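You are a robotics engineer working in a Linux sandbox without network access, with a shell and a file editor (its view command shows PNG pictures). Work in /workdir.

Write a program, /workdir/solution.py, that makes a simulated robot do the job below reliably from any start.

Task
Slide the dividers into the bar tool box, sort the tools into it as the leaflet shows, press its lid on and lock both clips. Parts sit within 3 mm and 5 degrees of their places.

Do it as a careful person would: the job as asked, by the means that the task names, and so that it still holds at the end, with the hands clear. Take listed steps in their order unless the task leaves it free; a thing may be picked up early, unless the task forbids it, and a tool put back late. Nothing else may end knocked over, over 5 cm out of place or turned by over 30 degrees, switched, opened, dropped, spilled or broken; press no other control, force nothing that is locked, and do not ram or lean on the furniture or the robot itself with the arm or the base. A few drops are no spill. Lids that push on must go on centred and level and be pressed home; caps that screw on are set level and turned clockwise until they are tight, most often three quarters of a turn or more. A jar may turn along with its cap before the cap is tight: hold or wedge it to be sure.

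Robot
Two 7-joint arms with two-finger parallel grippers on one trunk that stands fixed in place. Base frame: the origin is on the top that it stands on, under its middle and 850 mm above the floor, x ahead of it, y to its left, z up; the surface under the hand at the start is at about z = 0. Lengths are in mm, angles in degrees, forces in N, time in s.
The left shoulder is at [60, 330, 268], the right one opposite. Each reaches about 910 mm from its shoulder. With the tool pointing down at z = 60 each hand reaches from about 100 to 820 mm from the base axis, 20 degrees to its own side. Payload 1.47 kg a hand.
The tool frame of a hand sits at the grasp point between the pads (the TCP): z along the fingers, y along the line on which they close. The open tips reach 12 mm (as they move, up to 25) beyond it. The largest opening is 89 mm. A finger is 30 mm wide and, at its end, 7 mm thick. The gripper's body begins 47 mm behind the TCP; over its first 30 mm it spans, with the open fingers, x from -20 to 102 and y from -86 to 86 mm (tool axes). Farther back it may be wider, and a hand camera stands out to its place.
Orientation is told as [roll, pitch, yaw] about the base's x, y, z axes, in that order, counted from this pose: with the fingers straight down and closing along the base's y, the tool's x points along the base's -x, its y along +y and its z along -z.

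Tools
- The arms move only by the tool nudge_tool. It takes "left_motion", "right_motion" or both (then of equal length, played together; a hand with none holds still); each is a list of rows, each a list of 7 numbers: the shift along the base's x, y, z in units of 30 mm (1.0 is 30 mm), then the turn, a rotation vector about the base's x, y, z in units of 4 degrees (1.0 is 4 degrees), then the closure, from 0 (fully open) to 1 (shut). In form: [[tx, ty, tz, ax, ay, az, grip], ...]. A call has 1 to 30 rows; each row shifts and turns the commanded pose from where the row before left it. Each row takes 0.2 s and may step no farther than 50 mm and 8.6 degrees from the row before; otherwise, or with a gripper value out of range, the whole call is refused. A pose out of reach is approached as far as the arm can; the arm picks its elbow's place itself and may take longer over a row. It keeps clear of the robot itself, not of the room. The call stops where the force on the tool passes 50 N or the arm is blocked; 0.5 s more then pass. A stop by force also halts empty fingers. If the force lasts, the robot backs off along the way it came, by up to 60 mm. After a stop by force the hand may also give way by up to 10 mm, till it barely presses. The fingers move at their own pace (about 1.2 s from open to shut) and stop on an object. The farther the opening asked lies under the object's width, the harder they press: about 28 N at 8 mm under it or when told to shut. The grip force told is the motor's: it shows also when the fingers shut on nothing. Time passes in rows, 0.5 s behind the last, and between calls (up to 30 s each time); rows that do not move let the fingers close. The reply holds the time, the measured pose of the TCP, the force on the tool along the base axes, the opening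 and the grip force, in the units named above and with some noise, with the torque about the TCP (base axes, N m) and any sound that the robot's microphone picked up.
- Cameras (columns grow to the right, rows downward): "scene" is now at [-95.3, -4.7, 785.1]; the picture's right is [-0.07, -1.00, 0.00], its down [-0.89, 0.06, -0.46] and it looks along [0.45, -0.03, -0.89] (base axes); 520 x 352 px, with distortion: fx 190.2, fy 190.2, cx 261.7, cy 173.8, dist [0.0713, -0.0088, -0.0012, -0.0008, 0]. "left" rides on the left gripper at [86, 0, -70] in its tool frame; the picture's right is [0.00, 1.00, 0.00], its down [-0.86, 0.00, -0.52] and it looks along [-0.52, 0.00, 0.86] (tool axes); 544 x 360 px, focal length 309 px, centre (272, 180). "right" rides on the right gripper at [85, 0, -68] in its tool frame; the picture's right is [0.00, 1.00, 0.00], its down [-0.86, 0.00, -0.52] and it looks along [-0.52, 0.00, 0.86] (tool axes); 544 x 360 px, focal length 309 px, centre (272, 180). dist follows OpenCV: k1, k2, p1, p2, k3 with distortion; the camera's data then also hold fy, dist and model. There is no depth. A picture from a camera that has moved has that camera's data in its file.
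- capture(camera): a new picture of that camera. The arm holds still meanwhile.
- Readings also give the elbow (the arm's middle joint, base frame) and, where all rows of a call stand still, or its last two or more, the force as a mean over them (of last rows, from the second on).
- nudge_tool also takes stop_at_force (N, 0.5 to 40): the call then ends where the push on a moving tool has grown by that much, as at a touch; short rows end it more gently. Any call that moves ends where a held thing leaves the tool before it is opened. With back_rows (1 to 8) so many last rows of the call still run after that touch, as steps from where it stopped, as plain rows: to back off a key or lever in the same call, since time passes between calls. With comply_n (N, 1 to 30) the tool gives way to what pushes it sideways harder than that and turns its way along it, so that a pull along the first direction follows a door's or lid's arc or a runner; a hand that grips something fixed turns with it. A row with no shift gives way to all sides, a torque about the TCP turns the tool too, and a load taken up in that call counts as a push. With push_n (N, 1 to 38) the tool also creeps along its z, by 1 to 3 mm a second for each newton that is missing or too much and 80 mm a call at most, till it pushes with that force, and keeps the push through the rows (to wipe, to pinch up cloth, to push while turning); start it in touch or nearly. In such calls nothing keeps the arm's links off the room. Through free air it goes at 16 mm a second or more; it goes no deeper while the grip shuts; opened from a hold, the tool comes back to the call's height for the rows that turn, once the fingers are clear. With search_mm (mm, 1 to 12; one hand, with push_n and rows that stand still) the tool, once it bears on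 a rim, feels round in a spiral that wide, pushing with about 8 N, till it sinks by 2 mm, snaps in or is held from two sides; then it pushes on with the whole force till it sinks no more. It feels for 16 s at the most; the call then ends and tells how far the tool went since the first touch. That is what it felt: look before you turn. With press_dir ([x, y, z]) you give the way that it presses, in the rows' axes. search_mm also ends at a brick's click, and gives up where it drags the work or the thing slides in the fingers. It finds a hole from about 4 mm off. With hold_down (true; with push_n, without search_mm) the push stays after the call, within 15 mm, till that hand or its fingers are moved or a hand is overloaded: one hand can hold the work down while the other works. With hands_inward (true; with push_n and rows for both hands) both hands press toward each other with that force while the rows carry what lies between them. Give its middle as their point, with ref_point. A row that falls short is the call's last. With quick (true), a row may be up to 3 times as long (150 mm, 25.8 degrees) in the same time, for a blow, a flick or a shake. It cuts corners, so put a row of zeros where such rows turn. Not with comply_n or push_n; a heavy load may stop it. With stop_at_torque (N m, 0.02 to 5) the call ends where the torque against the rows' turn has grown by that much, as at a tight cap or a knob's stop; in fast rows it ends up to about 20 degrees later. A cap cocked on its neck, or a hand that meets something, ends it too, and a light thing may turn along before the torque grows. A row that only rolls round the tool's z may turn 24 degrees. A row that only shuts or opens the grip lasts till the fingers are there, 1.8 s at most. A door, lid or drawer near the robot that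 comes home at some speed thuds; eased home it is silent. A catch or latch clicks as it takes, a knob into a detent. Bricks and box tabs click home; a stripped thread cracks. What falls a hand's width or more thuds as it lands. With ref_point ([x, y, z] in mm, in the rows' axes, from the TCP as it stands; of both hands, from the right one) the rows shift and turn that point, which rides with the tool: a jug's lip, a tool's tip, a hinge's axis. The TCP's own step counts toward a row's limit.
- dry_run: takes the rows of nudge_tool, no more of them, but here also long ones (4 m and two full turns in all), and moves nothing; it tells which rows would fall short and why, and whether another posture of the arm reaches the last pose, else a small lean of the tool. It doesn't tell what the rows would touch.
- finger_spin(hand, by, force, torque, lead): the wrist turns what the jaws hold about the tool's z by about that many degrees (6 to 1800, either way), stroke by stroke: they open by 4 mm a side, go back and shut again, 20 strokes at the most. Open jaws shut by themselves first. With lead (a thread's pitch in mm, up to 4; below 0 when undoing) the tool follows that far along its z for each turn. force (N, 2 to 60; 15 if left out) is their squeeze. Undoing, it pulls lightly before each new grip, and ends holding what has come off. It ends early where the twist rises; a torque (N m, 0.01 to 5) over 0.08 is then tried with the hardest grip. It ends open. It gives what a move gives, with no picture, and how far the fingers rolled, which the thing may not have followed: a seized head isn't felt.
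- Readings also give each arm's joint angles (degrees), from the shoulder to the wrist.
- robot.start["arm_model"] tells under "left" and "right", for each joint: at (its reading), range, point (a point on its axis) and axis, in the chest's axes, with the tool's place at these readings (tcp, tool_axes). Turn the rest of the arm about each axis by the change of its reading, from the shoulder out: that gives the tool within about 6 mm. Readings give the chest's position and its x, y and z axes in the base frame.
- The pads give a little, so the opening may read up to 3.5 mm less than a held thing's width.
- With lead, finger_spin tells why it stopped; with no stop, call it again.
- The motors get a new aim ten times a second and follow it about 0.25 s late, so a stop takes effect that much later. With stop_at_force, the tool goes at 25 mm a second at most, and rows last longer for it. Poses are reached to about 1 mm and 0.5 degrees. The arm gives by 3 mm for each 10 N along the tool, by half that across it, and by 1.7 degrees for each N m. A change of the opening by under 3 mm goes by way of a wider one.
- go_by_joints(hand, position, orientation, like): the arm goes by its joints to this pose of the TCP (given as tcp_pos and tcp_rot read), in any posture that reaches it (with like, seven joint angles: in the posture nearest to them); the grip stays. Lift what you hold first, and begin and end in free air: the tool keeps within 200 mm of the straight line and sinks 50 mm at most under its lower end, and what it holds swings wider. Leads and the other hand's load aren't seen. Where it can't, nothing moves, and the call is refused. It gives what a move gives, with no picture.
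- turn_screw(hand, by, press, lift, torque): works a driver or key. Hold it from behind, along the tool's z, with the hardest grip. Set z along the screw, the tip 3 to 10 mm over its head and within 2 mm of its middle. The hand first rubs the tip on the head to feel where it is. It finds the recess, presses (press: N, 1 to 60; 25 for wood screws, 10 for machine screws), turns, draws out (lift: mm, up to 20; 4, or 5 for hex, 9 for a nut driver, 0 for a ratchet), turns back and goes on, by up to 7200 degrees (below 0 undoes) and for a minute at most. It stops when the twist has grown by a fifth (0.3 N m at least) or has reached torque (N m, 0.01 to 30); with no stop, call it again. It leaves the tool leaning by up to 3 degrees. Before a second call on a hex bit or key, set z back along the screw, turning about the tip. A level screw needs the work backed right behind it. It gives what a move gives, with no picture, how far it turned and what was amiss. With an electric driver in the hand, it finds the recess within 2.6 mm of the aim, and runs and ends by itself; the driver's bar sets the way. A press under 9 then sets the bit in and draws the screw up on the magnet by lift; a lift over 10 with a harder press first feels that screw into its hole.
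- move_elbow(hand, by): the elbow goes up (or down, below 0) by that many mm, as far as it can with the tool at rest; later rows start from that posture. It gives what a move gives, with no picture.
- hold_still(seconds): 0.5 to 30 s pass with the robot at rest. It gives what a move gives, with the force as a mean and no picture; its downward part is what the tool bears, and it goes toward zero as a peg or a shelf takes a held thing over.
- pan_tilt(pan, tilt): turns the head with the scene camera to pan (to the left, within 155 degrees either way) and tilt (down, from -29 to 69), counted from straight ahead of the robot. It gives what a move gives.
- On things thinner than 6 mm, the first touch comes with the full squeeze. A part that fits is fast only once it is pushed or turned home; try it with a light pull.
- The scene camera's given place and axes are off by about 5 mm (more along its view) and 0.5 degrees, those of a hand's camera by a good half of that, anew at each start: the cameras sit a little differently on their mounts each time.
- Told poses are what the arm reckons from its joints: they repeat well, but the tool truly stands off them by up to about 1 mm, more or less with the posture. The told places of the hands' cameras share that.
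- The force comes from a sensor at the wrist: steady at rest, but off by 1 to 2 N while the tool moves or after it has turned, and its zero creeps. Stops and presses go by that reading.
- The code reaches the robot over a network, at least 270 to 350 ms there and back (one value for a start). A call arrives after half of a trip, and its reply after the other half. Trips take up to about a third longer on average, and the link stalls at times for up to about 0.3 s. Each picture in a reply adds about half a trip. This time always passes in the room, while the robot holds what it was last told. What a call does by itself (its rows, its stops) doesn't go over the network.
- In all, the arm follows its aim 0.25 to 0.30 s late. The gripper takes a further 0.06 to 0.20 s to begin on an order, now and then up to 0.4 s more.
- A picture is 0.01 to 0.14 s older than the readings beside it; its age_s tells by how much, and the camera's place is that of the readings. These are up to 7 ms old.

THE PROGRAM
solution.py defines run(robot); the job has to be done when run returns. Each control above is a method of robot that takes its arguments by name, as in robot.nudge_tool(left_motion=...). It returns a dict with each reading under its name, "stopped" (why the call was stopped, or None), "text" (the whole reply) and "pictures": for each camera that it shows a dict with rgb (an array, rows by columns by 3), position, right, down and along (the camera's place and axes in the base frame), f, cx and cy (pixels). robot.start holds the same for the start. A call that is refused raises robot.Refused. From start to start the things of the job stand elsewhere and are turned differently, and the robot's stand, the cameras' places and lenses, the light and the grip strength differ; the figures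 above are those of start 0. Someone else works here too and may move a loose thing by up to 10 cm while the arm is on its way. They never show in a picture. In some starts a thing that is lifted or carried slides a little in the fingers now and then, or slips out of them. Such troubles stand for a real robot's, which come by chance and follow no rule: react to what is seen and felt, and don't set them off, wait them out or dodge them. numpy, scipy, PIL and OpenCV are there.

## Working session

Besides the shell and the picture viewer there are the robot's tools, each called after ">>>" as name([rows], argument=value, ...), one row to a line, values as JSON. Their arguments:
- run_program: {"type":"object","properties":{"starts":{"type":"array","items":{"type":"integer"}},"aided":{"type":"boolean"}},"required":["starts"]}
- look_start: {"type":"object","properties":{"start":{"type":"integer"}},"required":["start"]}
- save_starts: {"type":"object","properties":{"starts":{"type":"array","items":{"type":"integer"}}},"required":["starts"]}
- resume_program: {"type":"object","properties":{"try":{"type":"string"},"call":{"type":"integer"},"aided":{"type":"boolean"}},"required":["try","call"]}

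Start 0 reads:
time_s: 0.0
left_tcp_pos: [366.2, 140.4, 354.1]
left_tcp_rot: [-0.1, 0.0, 0.1]
left_ft_force: [0.0, 0.0, 0.0]
left_wrist_torque: [0.0, 0.0, 0.0]
left_width: 88.9
left_finger_force: 0.0
left_joint angles: [61.2, -25.0, -22.7, 118.3, -9.4, 85.1, -138.7]
left_elbow: [38.9, 410.0, 554.0]
right_tcp_pos: [443.9, -132.6, 272.2]
right_tcp_rot: [0.1, -0.1, -0.1]
right_ft_force: [0.0, 0.0, 0.0]
right_wrist_torque: [0.0, 0.0, 0.0]
right_width: 88.9
right_finger_force: 0.1
right_joint angles: [53.6, -9.7, -24.6, 119.1, -4.3, 69.7, -149.2]
right_elbow: [75.9, -345.0, 564.9]
chest position: [-0.0, 0.0, 268.0]
chest axes: [[1.0, 0.0, 0.0], [0.0, 1.0, 0.0], [0.0, 0.0, 1.0]]
head pan, tilt: [-4.2, 62.9]
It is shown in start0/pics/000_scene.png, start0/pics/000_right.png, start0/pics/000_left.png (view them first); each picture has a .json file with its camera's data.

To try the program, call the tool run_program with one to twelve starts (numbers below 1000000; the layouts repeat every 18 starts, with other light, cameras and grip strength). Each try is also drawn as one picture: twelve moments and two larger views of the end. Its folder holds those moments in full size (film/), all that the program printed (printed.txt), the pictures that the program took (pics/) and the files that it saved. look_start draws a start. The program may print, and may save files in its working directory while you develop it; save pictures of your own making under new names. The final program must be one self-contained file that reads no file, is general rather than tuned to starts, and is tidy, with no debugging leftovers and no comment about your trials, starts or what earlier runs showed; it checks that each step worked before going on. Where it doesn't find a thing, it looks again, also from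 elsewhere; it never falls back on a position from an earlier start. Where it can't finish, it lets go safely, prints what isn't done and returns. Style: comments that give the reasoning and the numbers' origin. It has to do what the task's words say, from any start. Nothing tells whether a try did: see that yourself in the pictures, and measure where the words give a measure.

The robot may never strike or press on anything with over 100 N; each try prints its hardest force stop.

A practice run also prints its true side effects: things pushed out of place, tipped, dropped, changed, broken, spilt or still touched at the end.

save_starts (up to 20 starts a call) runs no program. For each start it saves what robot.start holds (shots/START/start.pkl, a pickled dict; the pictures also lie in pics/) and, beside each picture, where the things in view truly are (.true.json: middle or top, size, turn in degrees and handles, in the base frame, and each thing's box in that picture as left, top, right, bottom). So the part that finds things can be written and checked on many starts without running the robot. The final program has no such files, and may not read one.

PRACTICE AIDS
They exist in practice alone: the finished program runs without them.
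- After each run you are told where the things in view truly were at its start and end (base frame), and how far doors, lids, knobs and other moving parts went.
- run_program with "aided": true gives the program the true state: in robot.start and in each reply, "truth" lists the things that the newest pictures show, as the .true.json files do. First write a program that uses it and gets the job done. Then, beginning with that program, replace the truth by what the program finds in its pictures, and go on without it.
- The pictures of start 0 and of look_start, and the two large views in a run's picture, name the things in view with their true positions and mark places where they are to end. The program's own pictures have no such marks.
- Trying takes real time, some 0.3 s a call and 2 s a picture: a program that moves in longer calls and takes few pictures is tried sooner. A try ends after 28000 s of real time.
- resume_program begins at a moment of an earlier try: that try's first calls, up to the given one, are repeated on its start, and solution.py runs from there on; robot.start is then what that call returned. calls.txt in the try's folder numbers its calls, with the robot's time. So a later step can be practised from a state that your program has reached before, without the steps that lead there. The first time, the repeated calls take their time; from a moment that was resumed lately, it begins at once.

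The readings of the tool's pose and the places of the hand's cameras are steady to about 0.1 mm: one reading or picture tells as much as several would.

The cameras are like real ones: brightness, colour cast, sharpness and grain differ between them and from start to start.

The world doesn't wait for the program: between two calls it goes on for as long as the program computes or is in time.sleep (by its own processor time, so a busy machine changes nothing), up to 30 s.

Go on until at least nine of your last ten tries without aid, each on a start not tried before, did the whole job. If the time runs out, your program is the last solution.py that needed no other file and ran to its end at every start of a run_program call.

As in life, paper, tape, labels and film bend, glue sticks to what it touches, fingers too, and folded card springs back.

```bash
cd /workdir; ls -laR . | head -50; cat start0/pics/*.json; nproc; free -g; python3 -c "import cv2, scipy, numpy; print(cv2.__version__, scipy.__version__, numpy.__version__)"
```

```text
.:
total 16
drwxr-xr-x  4 agent agent 4096 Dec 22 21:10 .
drwxr-xr-x 22 root  root  4096 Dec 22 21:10 ..
drwxr-xr-x  2 agent agent 4096 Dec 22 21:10 pics
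drwxr-xr-x  3 agent agent 4096 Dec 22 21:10 start0

./pics:
total 8
drwxr-xr-x 2 agent agent 4096 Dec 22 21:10 .
drwxr-xr-x 4 agent agent 4096 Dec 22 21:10 ..

./start0:
total 12
drwxr-xr-x 3 agent agent 4096 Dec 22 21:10 .
drwxr-xr-x 4 agent agent 4096 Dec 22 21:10 ..
drwxr-xr-x 2 agent agent 4096 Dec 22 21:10 pics

./start0/pics:
total 896
drwxr-xr-x 2 agent agent   4096 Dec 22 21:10 .
drwxr-xr-x 3 agent agent   4096 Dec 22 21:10 ..
-rw-r--r-- 1 agent agent    192 Jan  1  1970 000_left.json
-rw-r--r-- 1 agent agent 287873 Jan  1  1970 000_left.png
-rw-r--r-- 1 agent agent    193 Jan  1  1970 000_right.json
-rw-r--r-- 1 agent agent 332632 Jan  1  1970 000_right.png
-rw-r--r-- 1 agent agent    274 Jan  1  1970 000_scene.json
-rw-r--r-- 1 agent agent 268983 Jan  1  1970 000_scene.png
{"position": [280.3, 139.4, 423.7], "right": [-0.0027, 1.0, -0.001], "down": [0.8563, 0.0028, 0.5165], "along": [0.5165, 0.0005, -0.8563], "f": 308.9, "cx": 272.0, "cy": 180.0, "age_s": 0.093}{"position": [358.9, -130.8, 340.5], "right": [0.0003, 1.0, 0.0012], "down": [0.8555, -0.0009, 0.5177], "along": [0.5177, 0.0009, -0.8555], "f": 308.9, "cx": 272.0, "cy": 180.0, "age_s": 0.095}{"position": [-95.3, -4.7, 785.1], "right": [-0.0724, -0.9974, 0.0], "down": [-0.8879, 0.0645, -0.4555], "along": [0.4543, -0.033, -0.8902], "f": 190.2, "cx": 261.7, "cy": 173.8, "fy": 190.2, "dist": [0.0713, -0.0088, -0.0012, -0.0008, 0], "model": "radial", "age_s": 0.118}2
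               total        used        free      shared  buff/cache   available
Mem:               3           0           3           0           0           3
Swap:              0           0           0
4.12.0 1.16.1 2.3.5
```

View /workdir/start0/pics/000_scene.png

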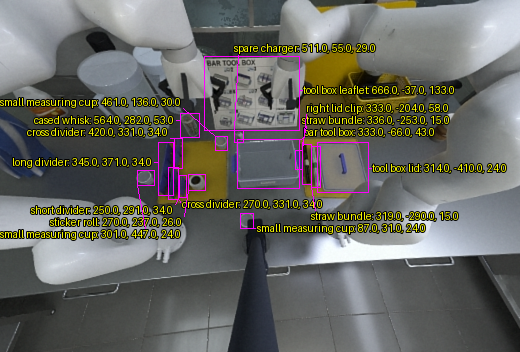

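View /workdir/start0/pics/000_right.png

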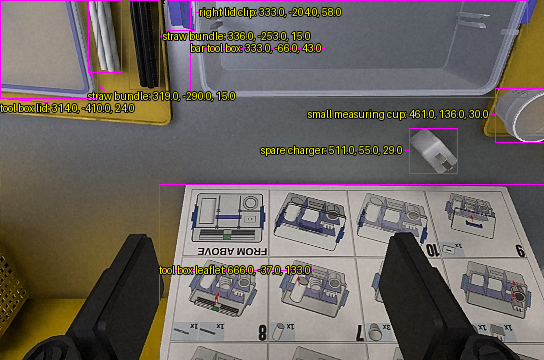

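View /workdir/start0/pics/000_left.png

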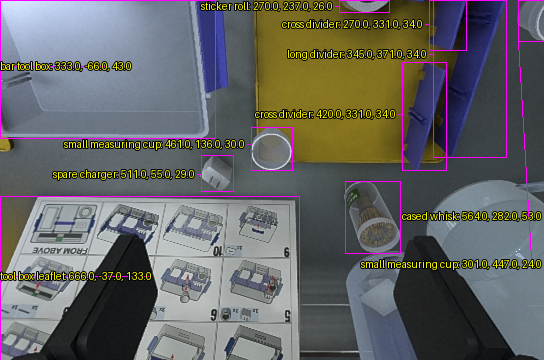

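>>> save_starts(starts=[0,1,2,3,4,5,6,7,8,9,10,11,12,13,14,15,16,17])

```text
shots/0: start.pkl, pics/000_scene.true.json, pics/000_right.true.json, pics/000_left.true.json
shots/1: start.pkl, pics/000_scene.true.json, pics/000_right.true.json, pics/000_left.true.json
shots/2: start.pkl, pics/000_scene.true.json, pics/000_right.true.json, pics/000_left.true.json
shots/3: start.pkl, pics/000_scene.true.json, pics/000_right.true.json, pics/000_left.true.json
shots/4: start.pkl, pics/000_scene.true.json, pics/000_right.true.json, pics/000_left.true.json
shots/5: start.pkl, pics/000_scene.true.json, pics/000_right.true.json, pics/000_left.true.json
shots/6: start.pkl, pics/000_scene.true.json, pics/000_right.true.json, pics/000_left.true.json
shots/7: start.pkl, pics/000_scene.true.json, pics/000_right.true.json, pics/000_left.true.json
shots/8: start.pkl, pics/000_scene.true.json, pics/000_right.true.json, pics/000_left.true.json
shots/9: start.pkl, pics/000_scene.true.json, pics/000_right.true.json, pics/000_left.true.json
shots/10: start.pkl, pics/000_scene.true.json, pics/000_right.true.json, pics/000_left.true.json
shots/11: start.pkl, pics/000_scene.true.json, pics/000_right.true.json, pics/000_left.true.json
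shots/12: start.pkl, pics/000_scene.true.json, pics/000_right.true.json, pics/000_left.true.json
shots/13: start.pkl, pics/000_scene.true.json, pics/000_right.true.json, pics/000_left.true.json
shots/14: start.pkl, pics/000_scene.true.json, pics/000_right.true.json, pics/000_left.true.json
shots/15: start.pkl, pics/000_scene.true.json, pics/000_right.true.json, pics/000_left.true.json
shots/16: start.pkl, pics/000_scene.true.json, pics/000_right.true.json, pics/000_left.true.json
shots/17: start.pkl, pics/000_scene.true.json, pics/000_right.true.json, pics/000_left.true.json
```

>>> look_start(start=0)

```text
time_s: 0.0
left_tcp_pos: [366.2, 140.4, 354.1]
left_tcp_rot: [-0.1, 0.0, 0.1]
left_ft_force: [0.0, 0.0, 0.0]
left_wrist_torque: [0.0, 0.0, 0.0]
left_width: 88.9
left_finger_force: 0.0
left_joint angles: [61.2, -25.0, -22.7, 118.3, -9.4, 85.1, -138.7]
left_elbow: [38.9, 410.0, 554.0]
right_tcp_pos: [443.9, -132.6, 272.2]
right_tcp_rot: [0.1, -0.1, -0.1]
right_ft_force: [0.0, 0.0, 0.0]
right_wrist_torque: [0.0, 0.0, 0.0]
right_width: 88.9
right_finger_force: 0.1
right_joint angles: [53.6, -9.7, -24.6, 119.1, -4.3, 69.7, -149.2]
right_elbow: [75.9, -345.0, 564.9]
chest position: [-0.0, 0.0, 268.0]
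chest axes: [[1.0, 0.0, 0.0], [0.0, 1.0, 0.0], [0.0, 0.0, 1.0]]
head pan, tilt: [-4.2, 62.9]
pictures: runs/002_start0/pics/000_scene.png, runs/002_start0/pics/000_right.png, runs/002_start0/pics/000_left.png
```

```bash
cd /workdir; ls -R shots/0 runs; cat shots/0/pics/000_scene.true.json; echo; python3 -c "
import pickle
d=pickle.load(open('shots/0/start.pkl','rb'))
for k,v in d.items():
    if k=='pictures':
        for c,p in v.items(): print(c,{a:(b if a!='rgb' else b.shape) for a,b in p.items()})
    else: print(k,repr(v))
"
```

```text
runs:
002_start0

runs/002_start0:
pics

runs/002_start0/pics:
000_left.json
000_left.png
000_right.json
000_right.png
000_scene.json
000_scene.png

shots/0:
pics
start.pkl

shots/0/pics:
000_left.json
000_left.png
000_left.true.json
000_right.json
000_right.png
000_right.true.json
000_scene.json
000_scene.png
000_scene.true.json
{"time_s": 0.0, "things": [{"name": "bar tool box", "centre": [333.0, -66.0, 43.0], "size": [266.0, 195.0, 86.0], "yaw": -90.0, "tilt": 0, "foot_top_z": [0.0, 86.0], "box": [237, 139, 299, 188]}, {"name": "long divider", "centre": [345.0, 371.0, 34.0], "size": [238.0, 13.0, 55.0], "yaw": 0.0, "tilt": 0, "foot_top_z": [6.0, 61.0], "box": [158, 142, 173, 195]}, {"name": "cross divider", "centre": [420.0, 331.0, 34.0], "size": [128.0, 13.0, 55.0], "yaw": 0.0, "tilt": 0, "foot_top_z": [6.0, 61.0], "box": [174, 138, 182, 168]}, {"name": "cross divider", "centre": [270.0, 331.0, 34.0], "size": [128.0, 13.0, 55.0], "yaw": 0.0, "tilt": 0, "foot_top_z": [6.0, 61.0], "box": [168, 167, 178, 199]}, {"name": "short divider", "centre": [250.0, 291.0, 34.0], "size": [77.0, 3.0, 55.0], "yaw": 0.0, "tilt": 0, "foot_top_z": [6.0, 61.0], "box": [179, 175, 186, 197]}, {"name": "sticker roll", "centre": [270.0, 237.0, 26.0],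 "size": [58.0, 58.0, 40.0], "yaw": -90.0, "tilt": 0, "foot_top_z": [6.0, 46.0], "box": [188, 174, 205, 190]}, {"name": "spare charger", "centre": [511.0, 55.0, 29.0], "size": [40.0, 24.0, 58.0], "yaw": 47.0, "tilt": 0, "foot_top_z": [0.0, 58.0], "box": [234, 130, 243, 142]}, {"name": "cased whisk", "centre": [564.0, 282.0, 53.0], "size": [54.0, 54.0, 105.0], "yaw": -8.0, "tilt": 0, "foot_top_z": [0.0, 105.0], "box": [180, 113, 199, 137]}, {"name": "straw bundle", "centre": [336.0, -253.0, 15.0], "size": [200.0, 20.0, 18.0], "yaw": -5.0, "tilt": 0, "foot_top_z": [6.0, 24.0], "box": [302, 144, 311, 184]}, {"name": "straw bundle", "centre": [319.0, -290.0, 15.0], "size": [200.0, 20.0, 18.0], "yaw": -5.0, "tilt": 0, "foot_top_z": [6.0, 24.0], "box": [311, 146, 320, 187]}, {"name": "small measuring cup", "centre": [87.0, 31.0, 24.0], "size": [53.0, 52.0, 48.0], "yaw": -180.0, "tilt": 0, "foot_top_z": [0.0, 48.0], "box": [240, 213, 253, 228]}, {"name": "small measuring cup", "centre": [301.0, 447.0, 24.0], "size": [53.0, 52.0, 48.0], "yaw": 71.0, "tilt": 0, "foot_top_z": [0.0, 48.0], "box": [137, 170, 154, 185]}, {"name": "small measuring cup", "centre": [461.0, 136.0, 30.0], "size": [53.0, 52.0, 48.0], "yaw": -79.0, "tilt": 0, "foot_top_z": [6.0, 54.0], "box": [215, 136, 227, 150]}, {"name": "tool box lid", "centre": [314.0, -410.0, 24.0], "size": [254.0, 194.0, 36.0], "yaw": -5.0, "tilt": 0, "foot_top_z": [6.0, 42.0], "box": [317, 142, 368, 192]}, {"name": "right lid clip", "centre": [333.0, -204.0, 58.0], "handles": [[333.0, -204.0, 49.0]], "moves": "turns", "axis": [1.0, 0.0, 0.0], "pivot": [333.0, -196.0, 70.0], "now": 149.5, "shut_open": [0.0, 150.0], "box": [295, 150, 302, 169]}, {"name": "tool box leaflet", "centre": [666.0, -37.0, 133.0], "size": [420.0, 193.0, 265.0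], "yaw": -91.0, "tilt": 0, "foot_top_z": [0.0, 265.0], "box": [204, 56, 299, 130]}]}
stopped None
text 'time_s: 0.0\nleft_tcp_pos: [366.2, 140.4, 354.1]\nleft_tcp_rot: [-0.1, 0.0, 0.1]\nleft_ft_force: [0.0, 0.0, 0.0]\nleft_wrist_torque: [0.0, 0.0, 0.0]\nleft_width: 88.9\nleft_finger_force: 0.0\nleft_joint angles: [61.2, -25.0, -22.7, 118.3, -9.4, 85.1, -138.7]\nleft_elbow: [38.9, 410.0, 554.0]\nright_tcp_pos: [443.9, -132.6, 272.2]\nright_tcp_rot: [0.1, -0.1, -0.1]\nright_ft_force: [0.0, 0.0, 0.0]\nright_wrist_torque: [0.0, 0.0, 0.0]\nright_width: 88.9\nright_finger_force: 0.1\nright_joint angles: [53.6, -9.7, -24.6, 119.1, -4.3, 69.7, -149.2]\nright_elbow: [75.9, -345.0, 564.9]\nchest position: [-0.0, 0.0, 268.0]\nchest axes: [[1.0, 0.0, 0.0], [0.0, 1.0, 0.0], [0.0, 0.0, 1.0]]\nhead pan, tilt: [-4.2, 62.9]'
time_s 0.0
left_tcp_pos [366.2, 140.4, 354.1]
left_tcp_rot [-0.1, 0.0, 0.1]
left_ft_force [0.0, 0.0, 0.0]
left_wrist_torque [0.0, 0.0, 0.0]
left_width 88.9
left_finger_force 0.0
left_joint angles [61.2, -25.0, -22.7, 118.3, -9.4, 85.1, -138.7]
left_elbow [38.9, 410.0, 554.0]
right_tcp_pos [443.9, -132.6, 272.2]
right_tcp_rot [0.1, -0.1, -0.1]
right_ft_force [0.0, 0.0, 0.0]
right_wrist_torque [0.0, 0.0, 0.0]
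right_width 88.9
right_finger_force 0.1
right_joint angles [53.6, -9.7, -24.6, 119.1, -4.3, 69.7, -149.2]
right_elbow [75.9, -345.0, 564.9]
chest position [-0.0, 0.0, 268.0]
chest axes [[1.0, 0.0, 0.0], [0.0, 1.0, 0.0], [0.0, 0.0, 1.0]]
head pan, tilt [-4.2, 62.9]
scene {'position': array([-95.3,  -4.7, 785.1]), 'right': array([-0.0724, -0.9974,  0.    ]), 'down': array([-0.8879,  0.0645, -0.4555]), 'along': array([ 0.4543, -0.033 , -0.8902]), 'f': 190.2, 'cx': 261.7, 'cy': 173.8, 'fy': 190.2, 'dist': array([ 0.0713, -0.0088, -0.0012, -0.0008,  0.    ]), 'model': 'radial', 'age_s': 0.118, 'rgb': (352, 520, 3)}
right {'position': array([ 358.9, -130.8,  340.5]), 'right': array([3.0e-04, 1.0e+00, 1.2e-03]), 'down': array([ 0.8555, -0.0009,  0.5177]), 'along': array([ 0.5177,  0.0009, -0.8555]), 'f': 308.9, 'cx': 272.0, 'cy': 180.0, 'age_s': 0.095, 'rgb': (360, 544, 3)}
left {'position': array([280.3, 139.4, 423.7]), 'right': array([-0.0027,  1.    , -0.001 ]), 'down': array([0.8563, 0.0028, 0.5165]), 'along': array([ 5.165e-01,  5.000e-04, -8.563e-01]), 'f': 308.9, 'cx': 272.0, 'cy': 180.0, 'age_s': 0.093, 'rgb': (360, 544, 3)}
arm_model {'left': {'at': [61.16, -25.05, -22.72, 118.27, -9.4, 85.09, -138.71], 'range': [[-175.0, 175.0], [-116.0, 118.0], [-175.0, 175.0], [-3.0, 181.0], [-175.0, 175.0], [-95.0, 178.0], [-175.0, 175.0]], 'point': [[60.0, 330.0, 0.0], [60.0, 330.0, 0.0], [0.2, 438.7, 265.5], [39.1, 410.0, 286.0], [309.2, 190.6, 333.0], [309.2, 190.6, 333.0], [366.3, 140.4, 236.0]], 'axis': [[0.0, 0.0, -1.0], [0.8759, 0.4824, 0.0], [0.2043, -0.3709, -0.9059], [0.6391, 0.7515, -0.1636], [-0.7498, 0.6562, 0.0851], [0.6585, 0.7526, -0.0008], [0.0001, 0.0009, 1.0]], 'slides': [False, False, False, False, False, False, False], 'tcp': [366.3, 140.3, 86.2], 'tool_axes':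 [[-1.0, -0.0017, 0.0001], [-0.0017, 1.0, -0.0009], [-0.0001, -0.0009, -1.0]]}, 'right': {'at': [53.63, -9.7, -24.63, 119.11, -4.27, 69.67, -149.15], 'range': [[-175.0, 175.0], [-116.0, 118.0], [-175.0, 175.0], [-3.0, 181.0], [-175.0, 175.0], [-95.0, 178.0], [-175.0, 175.0]], 'point': [[60.0, -330.0, 0.0], [60.0, -330.0, 0.0], [30.7, -369.7, 288.9], [76.2, -344.8, 296.9], [378.2, -171.6, 251.0], [378.2, -171.6, 251.0], [443.7, -132.6, 154.1]], 'axis': [[0.0, 0.0, 1.0], [-0.8052, 0.593, 0.0], [-0.0999, -0.1356, 0.9857], [-0.4883, 0.8698, 0.0702], [0.806, 0.4804, -0.3458], [-0.5119, 0.8591, 0.0003], [0.0013, 0.0011, -1.0]], 'slides': [False, False, False, False, False, False, False], 'tcp': [443.8, -132.4, 4.3], 'tool_axes': [[-1.0, 0.0011, -0.0013], [0.0011, 1.0, 0.0011], [0.0013, 0.0011, -1.0]]}}
```

```bash
cd /workdir; cat > /tmp/t.py <<'E'
import json,pickle
for s in range(18):
    seen={}
    for c in ['scene','left','right']:
        for t in json.load(open(f'shots/{s}/pics/000_{c}.true.json'))['things']:
            seen[(t['name'],tuple(t['centre']))]=t
    d=pickle.load(open(f'shots/{s}/start.pkl','rb'))
    print('==',s,d['left_tcp_pos'],d['right_tcp_pos'],d['head pan, tilt'],d['chest position'])
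    for k in sorted(seen):
        t=dict(seen[k]); t.pop('box')
        print('  ',*t.values())
E
python3 /tmp/t.py | head -190
```

```text
== 0 [366.2, 140.4, 354.1] [443.9, -132.6, 272.2] [-4.2, 62.9] [-0.0, 0.0, 268.0]
   bar tool box [333.0, -66.0, 43.0] [266.0, 195.0, 86.0] -90.0 0 [0.0, 86.0]Traceback (most recent call last):
  File "/tmp/t.py", line 10, in <module>
    t=dict(seen[k]); t.pop('box')
                     ~~~~~^^^^^^^
KeyError: 'box'
```

```bash
cd /workdir; cat > /tmp/m.py <<'E'
import pickle,cv2,numpy as np
for k in range(3):
    ims=[]
    for s in range(k*6,k*6+6):
        d=pickle.load(open(f'shots/{s}/start.pkl','rb'))
        im=d['pictures']['scene']['rgb'][50:250,100:420,::-1]
        im=cv2.resize(im,None,fx=2.5,fy=2.5,interpolation=cv2.INTER_CUBIC)
        cv2.putText(im,str(s),(10,30),0,1,(0,255,255),2)
        ims.append(im)
    cv2.imwrite(f'/tmp/sc{k}.png',np.vstack([np.hstack(ims[i*2:i*2+2]) for i in range(3)]))
E
python3 /tmp/m.py
```

```text
(no output)
```

View /tmp/sc0.png

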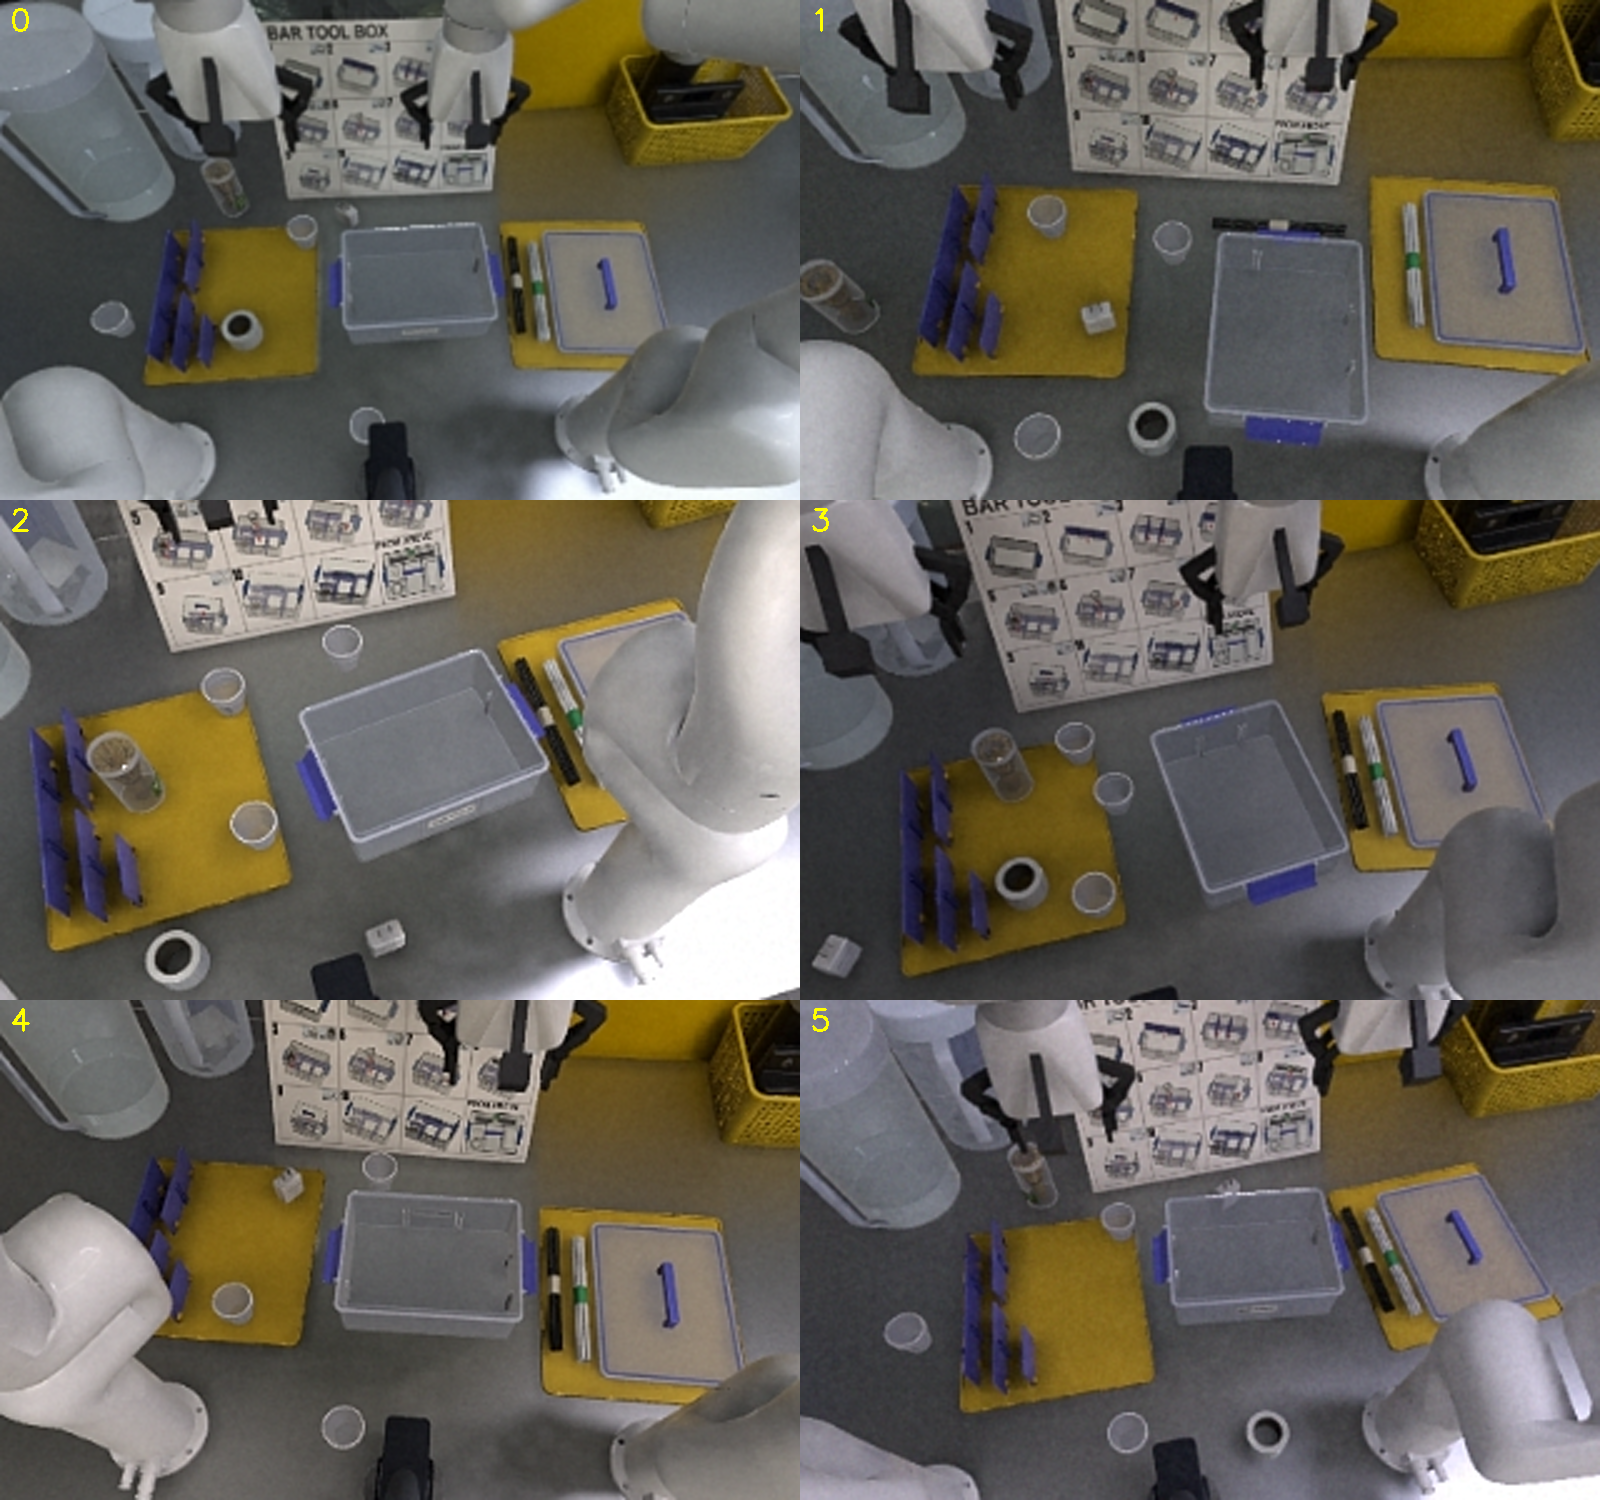

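```bash
cd /workdir; cat > /tmp/t.py <<'E'
import json,pickle
ab={'bar tool box':'BOX','long divider':'L','cross divider':'X','short divider':'S','sticker roll':'roll','spare charger':'chg','cased whisk':'whisk','straw bundle':'straw','small measuring cup':'cup','tool box lid':'lid','tool box leaflet':'leaf'}
names={}
for s in range(18):
    seen={}
    for c in ['scene','left','right']:
        for t in json.load(open(f'shots/{s}/pics/000_{c}.true.json'))['things']:
            seen[(t['name'],tuple(t['centre']))]=t
    d=pickle.load(open(f'shots/{s}/start.pkl','rb'))
    print('==',s,d['left_tcp_pos'],d['right_tcp_pos'],d['head pan, tilt'],d['chest position'],d['pictures']['scene']['position'],d['pictures']['scene']['f'],d['pictures']['left']['f'],d['pictures']['scene']['rgb'].shape,d['pictures']['left']['rgb'].shape)
    o=[]
    for k in sorted(seen):
        t=dict(seen[k]); t.pop('box',0)
        names[t['name']]=t
        if t['name'] in ab: o.append('%s(%d,%d,%d|%d)'%(ab[t['name']],*t['centre'],t['yaw']))
    print('   ',' '.join(o))
for n in names.values(): print(n)
E
python3 /tmp/t.py
```

```text
== 0 [366.2, 140.4, 354.1] [443.9, -132.6, 272.2] [-4.2, 62.9] [-0.0, 0.0, 268.0] [-95.3  -4.7 785.1] 190.2 308.9 (352, 520, 3) (360, 544, 3)
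    BOX(333,-66,43|-90) whisk(564,282,53|-8) X(270,331,34|0) X(420,331,34|0) L(345,371,34|0) S(250,291,34|0) cup(87,31,24|-180) cup(301,447,24|71) cup(461,136,30|-79) chg(511,55,29|47) roll(270,237,26|-90) straw(319,-290,15|-5) straw(336,-253,15|-5) leaf(666,-37,133|-91) lid(314,-410,24|-5)
== 1 [386.2, 255.1, 311.0] [451.7, -99.1, 279.4] [1.4, 63.5] [-0.1, 0.1, 268.1] [-95.9   1.5 784.4] 244.5 308.9 (352, 520, 3) (360, 544, 3)
    BOX(243,-99,43|-4) whisk(278,489,53|59) X(270,331,34|0) X(420,331,34|0) L(345,371,34|0) S(250,291,34|0) cup(99,206,24|-113) cup(386,55,24|-8) cup(424,237,30|-102) chg(267,152,35|-72) roll(116,70,20|76) straw(368,-292,15|-4) straw(433,-101,9|-93) leaf(624,7,133|-93) lid(365,-412,24|-4)
== 2 [504.5, -8.6, 279.3] [244.3, -685.2, 296.4] [-17.1, 64.0] [-0.0, -0.1, 267.9] [-99.4 -18.6 783.9] 268.1 308.9 (352, 520, 3) (360, 544, 3)
    BOX(310,-167,43|-84) whisk(377,183,59|7) X(282,245,34|1) X(432,247,34|1) L(357,286,34|1) S(262,205,34|1) cup(273,53,30|41) cup(477,52,30|-110) cup(507,-116,24|1) chg(101,-58,29|-84) roll(146,170,20|-56) straw(312,-385,15|-1) straw(326,-348,15|-1) leaf(681,-99,133|-92) lid(316,-505,24|-1)
== 3 [362.7, 147.4, 366.7] [413.0, -208.5, 282.9] [-14.5, 60.4] [0.1, 0.1, 268.1] [-94.2 -17.  788. ] 245.8 308.9 (352, 520, 3) (360, 544, 3)
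    BOX(309,-175,43|-176) whisk(437,137,59|158) X(270,231,34|0) X(420,231,34|0) L(345,271,34|0) S(250,191,34|0) cup(223,47,30|-72) cup(371,-4,24|-60) cup(466,35,30|135) chg(233,364,29|-30) roll(270,137,26|-90) straw(321,-383,15|-11) straw(342,-348,15|-11) lid(305,-502,24|-11)
== 4 [298.0, 652.3, 294.5] [385.7, -68.4, 338.7] [4.1, 64.9] [0.0, -0.1, 268.1] [-97.8   4.4 782.9] 232.5 308.9 (352, 520, 3) (360, 544, 3)
    BOX(317,-15,43|91) whisk(262,536,53|-115) X(270,381,34|0) X(420,381,34|0) L(345,421,34|0) S(250,341,34|0) cup(70,82,24|-75) cup(233,256,30|5) cup(485,74,24|111) chg(451,216,35|-39) roll(368,536,20|-54) straw(296,-239,15|0) straw(310,-202,15|0) lid(302,-359,24|0)
== 5 [386.2, 65.5, 319.5] [375.5, -271.6, 356.2] [-9.9, 62.8] [-0.2, -0.1, 267.8] [-96.  -11.2 785.2] 220.8 308.9 (352, 520, 3) (360, 544, 3)
    BOX(358,-161,43|-95) whisk(568,166,53|-149) X(270,231,34|0) X(420,231,34|0) L(345,271,34|0) S(250,191,34|0) cup(109,60,24|-146) cup(316,360,24|-93) cup(462,36,30|-40) chg(502,-154,29|119) roll(79,-128,20|-57) straw(327,-394,15|3) straw(339,-355,15|3) lid(340,-514,24|3)
== 6 [340.4, 192.0, 350.9] [377.3, -104.0, 349.7] [-7.7, 62.4] [0.1, 0.0, 268.1] [-95.1  -8.8 785.6] 200.9 308.9 (352, 520, 3) (360, 544, 3)
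    BOX(356,-80,43|-15) whisk(568,266,53|127) X(270,331,34|0) X(420,331,34|0) L(345,371,34|0) S(250,291,34|0) cup(125,123,24|35) cup(220,96,24|177) cup(470,147,30|-166) chg(316,89,29|60) roll(350,276,26|-2) straw(335,-285,15|-1) straw(350,-247,15|-1) lid(339,-405,24|-1)
== 7 [438.8, 146.8, 293.9] [424.7, -182.8, 293.6] [3.6, 61.6] [0.0, -0.1, 267.9] [-93.6   4.2 786.6] 191.9 308.9 (352, 520, 3) (360, 544, 3)
    BOX(259,-118,43|179) whisk(388,184,59|93) X(270,331,34|0) X(420,331,34|0) L(345,371,34|0) S(250,291,34|0) cup(98,150,24|124) cup(288,50,24|112) cup(485,-78,24|94) chg(541,241,29|157) roll(352,467,20|-120) straw(345,-295,15|1) straw(358,-257,15|1) lid(353,-415,24|1)
== 8 [373.0, 274.9, 363.9] [384.8, -72.3, 340.5] [-4.3, 62.7] [-0.0, -0.0, 268.0] [-95.1  -4.9 785.3] 200.9 308.9 (352, 520, 3) (360, 544, 3)
    BOX(246,-59,43|146) whisk(542,285,53|-155) X(270,331,34|0) X(420,331,34|0) L(345,371,34|0) S(250,291,34|0) cup(224,157,30|18) cup(230,243,30|111) cup(458,148,30|15) chg(312,147,35|11) roll(238,479,20|-94) straw(339,-291,15|0) straw(353,-253,15|0) lid(345,-411,24|0)
== 9 [422.5, 328.3, 298.4] [389.9, -36.1, 308.4] [-1.6, 65.8] [0.2, -0.0, 267.9] [-98.9  -1.7 781.9] 223.5 308.9 (352, 520, 3) (360, 544, 3)
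    BOX(379,-60,43|18) whisk(135,104,53|-67) X(287,319,34|-3) X(437,311,34|-3) L(364,355,34|-3) S(265,280,34|-3) cup(248,147,30|-113) cup(343,142,30|-88) cup(444,224,30|-150) chg(353,444,29|155) roll(22,197,20|-141) straw(370,-280,15|-2) straw(385,-243,15|-2) lid(372,-401,24|-2)
== 10 [366.3, 138.0, 339.6] [371.1, -275.7, 309.5] [-14.1, 68.0] [-0.1, -0.0, 267.9] [-103.5  -14.1  779.6] 232.3 308.9 (352, 520, 3) (360, 544, 3)
    BOX(289,-200,43|170) whisk(400,145,59|-90) X(220,231,34|0) X(370,231,34|0) L(295,271,34|0) S(200,191,34|0) cup(6,149,24|7) cup(191,90,30|-159) cup(324,353,24|-84) chg(274,-26,29|142) roll(497,170,20|-169) straw(283,-394,15|0) straw(296,-356,15|0) lid(289,-514,24|0)
== 11 [420.8, 193.1, 283.3] [431.4, -168.5, 260.3] [-11.6, 65.5] [0.0, 0.1, 268.1] [-99.8 -12.3 782.2] 244.3 308.9 (352, 520, 3) (360, 544, 3)
    BOX(217,-91,43|-96) whisk(400,-48,53|-71) X(233,294,34|1) X(383,298,34|1) L(307,336,34|1) S(214,254,34|1) cup(228,114,30|14) cup(313,124,30|-128) cup(434,245,30|74) chg(388,136,35|149) roll(110,206,20|0) straw(272,-340,15|2) straw(285,-302,15|2) leaf(591,-80,133|-93) lid(282,-460,24|2)
== 12 [360.0, 154.6, 337.1] [441.8, -256.3, 292.4] [-10.7, 63.7] [-0.1, -0.2, 268.1] [-97.2 -11.9 784.2] 191.0 308.9 (352, 520, 3) (360, 544, 3)
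    BOX(394,-154,43|-80) whisk(425,169,59|-155) X(270,231,34|0) X(420,231,34|0) L(345,271,34|0) S(250,191,34|0) cup(153,-69,24|131) cup(224,64,30|79) cup(574,205,24|114) chg(40,131,29|57) roll(317,65,26|-56) straw(322,-389,15|-3) straw(338,-352,15|-3) leaf(634,-166,133|-90) lid(323,-509,24|-3)
== 13 [407.9, 218.2, 298.9] [371.1, -125.3, 304.6] [2.3, 66.7] [0.1, 0.1, 268.0] [-100.1    2.4  781. ] 250.6 308.9 (352, 520, 3) (360, 544, 3)
    BOX(318,-60,43|-89) whisk(233,453,53|-135) X(220,331,34|0) X(370,331,34|0) L(295,371,34|0) S(200,291,34|0) cup(36,140,24|-154) cup(116,32,24|13) cup(285,157,30|-85) chg(422,141,35|-36) roll(192,170,26|-158) straw(275,-277,15|2) straw(288,-239,15|2) lid(284,-397,24|2)
== 14 [377.5, 103.3, 311.5] [394.9, -241.1, 279.3] [-5.8, 68.4] [-0.0, 0.1, 268.0] [-102.6   -5.9  779.3] 198.3 308.9 (352, 520, 3) (360, 544, 3)
    BOX(203,-126,43|-177) whisk(28,203,53|99) X(220,281,34|0) X(370,281,34|0) L(295,321,34|0) S(200,241,34|0) cup(182,25,24|-92) cup(235,390,24|-37) cup(427,215,30|139) chg(392,-69,29|-75) roll(193,158,26|34) straw(278,-311,15|-2) straw(293,-274,15|-2) leaf(596,-122,133|-90) lid(279,-431,24|-2)
== 15 [364.1, 144.3, 316.8] [373.5, -118.0, 327.9] [-2.2, 64.0] [-0.1, 0.0, 267.9] [-96.6  -2.4 783.9] 193.8 308.9 (352, 520, 3) (360, 544, 3)
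    BOX(333,-34,43|-86) whisk(415,277,59|-97) X(257,368,34|0) X(407,367,34|0) L(332,407,34|0) S(237,328,34|0) cup(127,46,24|-94) cup(266,184,30|-37) cup(450,198,30|-170) chg(171,-142,29|122) roll(240,280,26|100) straw(329,-293,15|-3) straw(344,-256,15|-3) lid(329,-413,24|-3)
== 16 [452.0, 301.9, 337.2] [443.6, -132.5, 261.8] [1.0, 65.9] [0.1, 0.0, 268.0] [-98.9   1.1 781.9] 264.7 308.9 (352, 520, 3) (360, 544, 3)
    BOX(232,-72,43|6) whisk(424,267,59|2) X(270,331,34|0) X(420,331,34|0) L(345,371,34|0) S(250,291,34|0) cup(58,88,24|-112) cup(325,485,24|142) cup(460,166,30|140) chg(376,201,35|84) roll(290,246,26|-91) straw(339,-291,15|0) straw(353,-253,15|0) lid(345,-411,24|0)
== 17 [431.6, 167.4, 273.9] [361.3, -151.2, 356.9] [-8.6, 61.5] [-0.0, 0.0, 268.2] [-94.2 -10.  786.6] 190.0 308.9 (352, 520, 3) (360, 544, 3)
    BOX(346,-156,43|-93) whisk(398,52,59|96) X(270,231,34|0) X(420,231,34|0) L(345,271,34|0) S(250,191,34|0) cup(188,-232,24|-21) cup(295,71,30|176) cup(334,353,24|159) chg(69,135,29|76) roll(104,-8,20|156) straw(363,-350,15|-1) straw(491,-163,9|-95) lid(352,-508,24|-1)
{'name': 'bar tool box', 'centre': [346.0, -156.0, 43.0], 'size': [266.0, 195.0, 86.0], 'yaw': -93.0, 'tilt': 0, 'foot_top_z': [0.0, 86.0]}
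{'name': 'cased whisk', 'centre': [398.0, 52.0, 59.0], 'size': [54.0, 54.0, 105.0], 'yaw': 96.0, 'tilt': 0, 'foot_top_z': [6.0, 111.0]}
{'name': 'cross divider', 'centre': [420.0, 231.0, 34.0], 'size': [128.0, 13.0, 55.0], 'yaw': 0.0, 'tilt': 0, 'foot_top_z': [6.0, 61.0]}
{'name': 'long divider', 'centre': [345.0, 271.0, 34.0], 'size': [238.0, 13.0, 55.0], 'yaw': 0.0, 'tilt': 0, 'foot_top_z': [6.0, 61.0]}
{'name': 'right lid clip', 'centre': [370.0, -58.0, 58.0], 'handles': [[369.0, -59.0, 49.0]], 'moves': 'turns', 'axis': [-0.1, 1.0, 0.0], 'pivot': [361.0, -59.0, 70.0], 'now': 149.6, 'shut_open': [0.0, 150.0]}
{'name': 'short divider', 'centre': [250.0, 191.0, 34.0], 'size': [77.0, 3.0, 55.0], 'yaw': 0.0, 'tilt': 0, 'foot_top_z': [6.0, 61.0]}
{'name': 'small measuring cup', 'centre': [334.0, 353.0, 24.0], 'size': [53.0, 52.0, 48.0], 'yaw': 159.0, 'tilt': 0, 'foot_top_z': [0.0, 48.0]}
{'name': 'spare charger', 'centre': [69.0, 135.0, 29.0], 'size': [40.0, 24.0, 58.0], 'yaw': 76.0, 'tilt': 0, 'foot_top_z': [0.0, 58.0]}
{'name': 'sticker roll', 'centre': [104.0, -8.0, 20.0], 'size': [58.0, 58.0, 40.0], 'yaw': 156.0, 'tilt': 0, 'foot_top_z': [0.0, 40.0]}
{'name': 'straw bundle', 'centre': [491.0, -163.0, 9.0], 'size': [200.0, 20.0, 18.0], 'yaw': -95.0, 'tilt': 0, 'foot_top_z': [0.0, 18.0]}
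{'name': 'tool box leaflet', 'centre': [596.0, -122.0, 133.0], 'size': [420.0, 193.0, 265.0], 'yaw': -90.0, 'tilt': 0, 'foot_top_z': [0.0, 265.0]}
{'name': 'tool box lid', 'centre': [352.0, -508.0, 24.0], 'size': [254.0, 194.0, 36.0], 'yaw': -1.0, 'tilt': 0, 'foot_top_z': [6.0, 42.0]}
{'name': 'left lid clip', 'centre': [325.0, 105.0, 58.0], 'handles': [[325.0, 104.0, 49.0]], 'moves': 'turns', 'axis': [-1.0, -0.06, 0.0], 'pivot': [325.0, 96.0, 70.0], 'now': 149.5, 'shut_open': [0.0, 150.0]}
{'name': 'water pitcher lid', 'centre': [616.0, 388.0, 288.0], 'size': [195.0, 195.0, 43.0], 'yaw': -111.0, 'tilt': 0, 'foot_top_z': [266.0, 309.0]}
{'name': 'left tool tray', 'centre': [345.0, 155.0, 10.0], 'size': [280.0, 310.0, 20.0], 'yaw': -90.0, 'tilt': 0, 'foot_top_z': [0.0, 20.0]}
```

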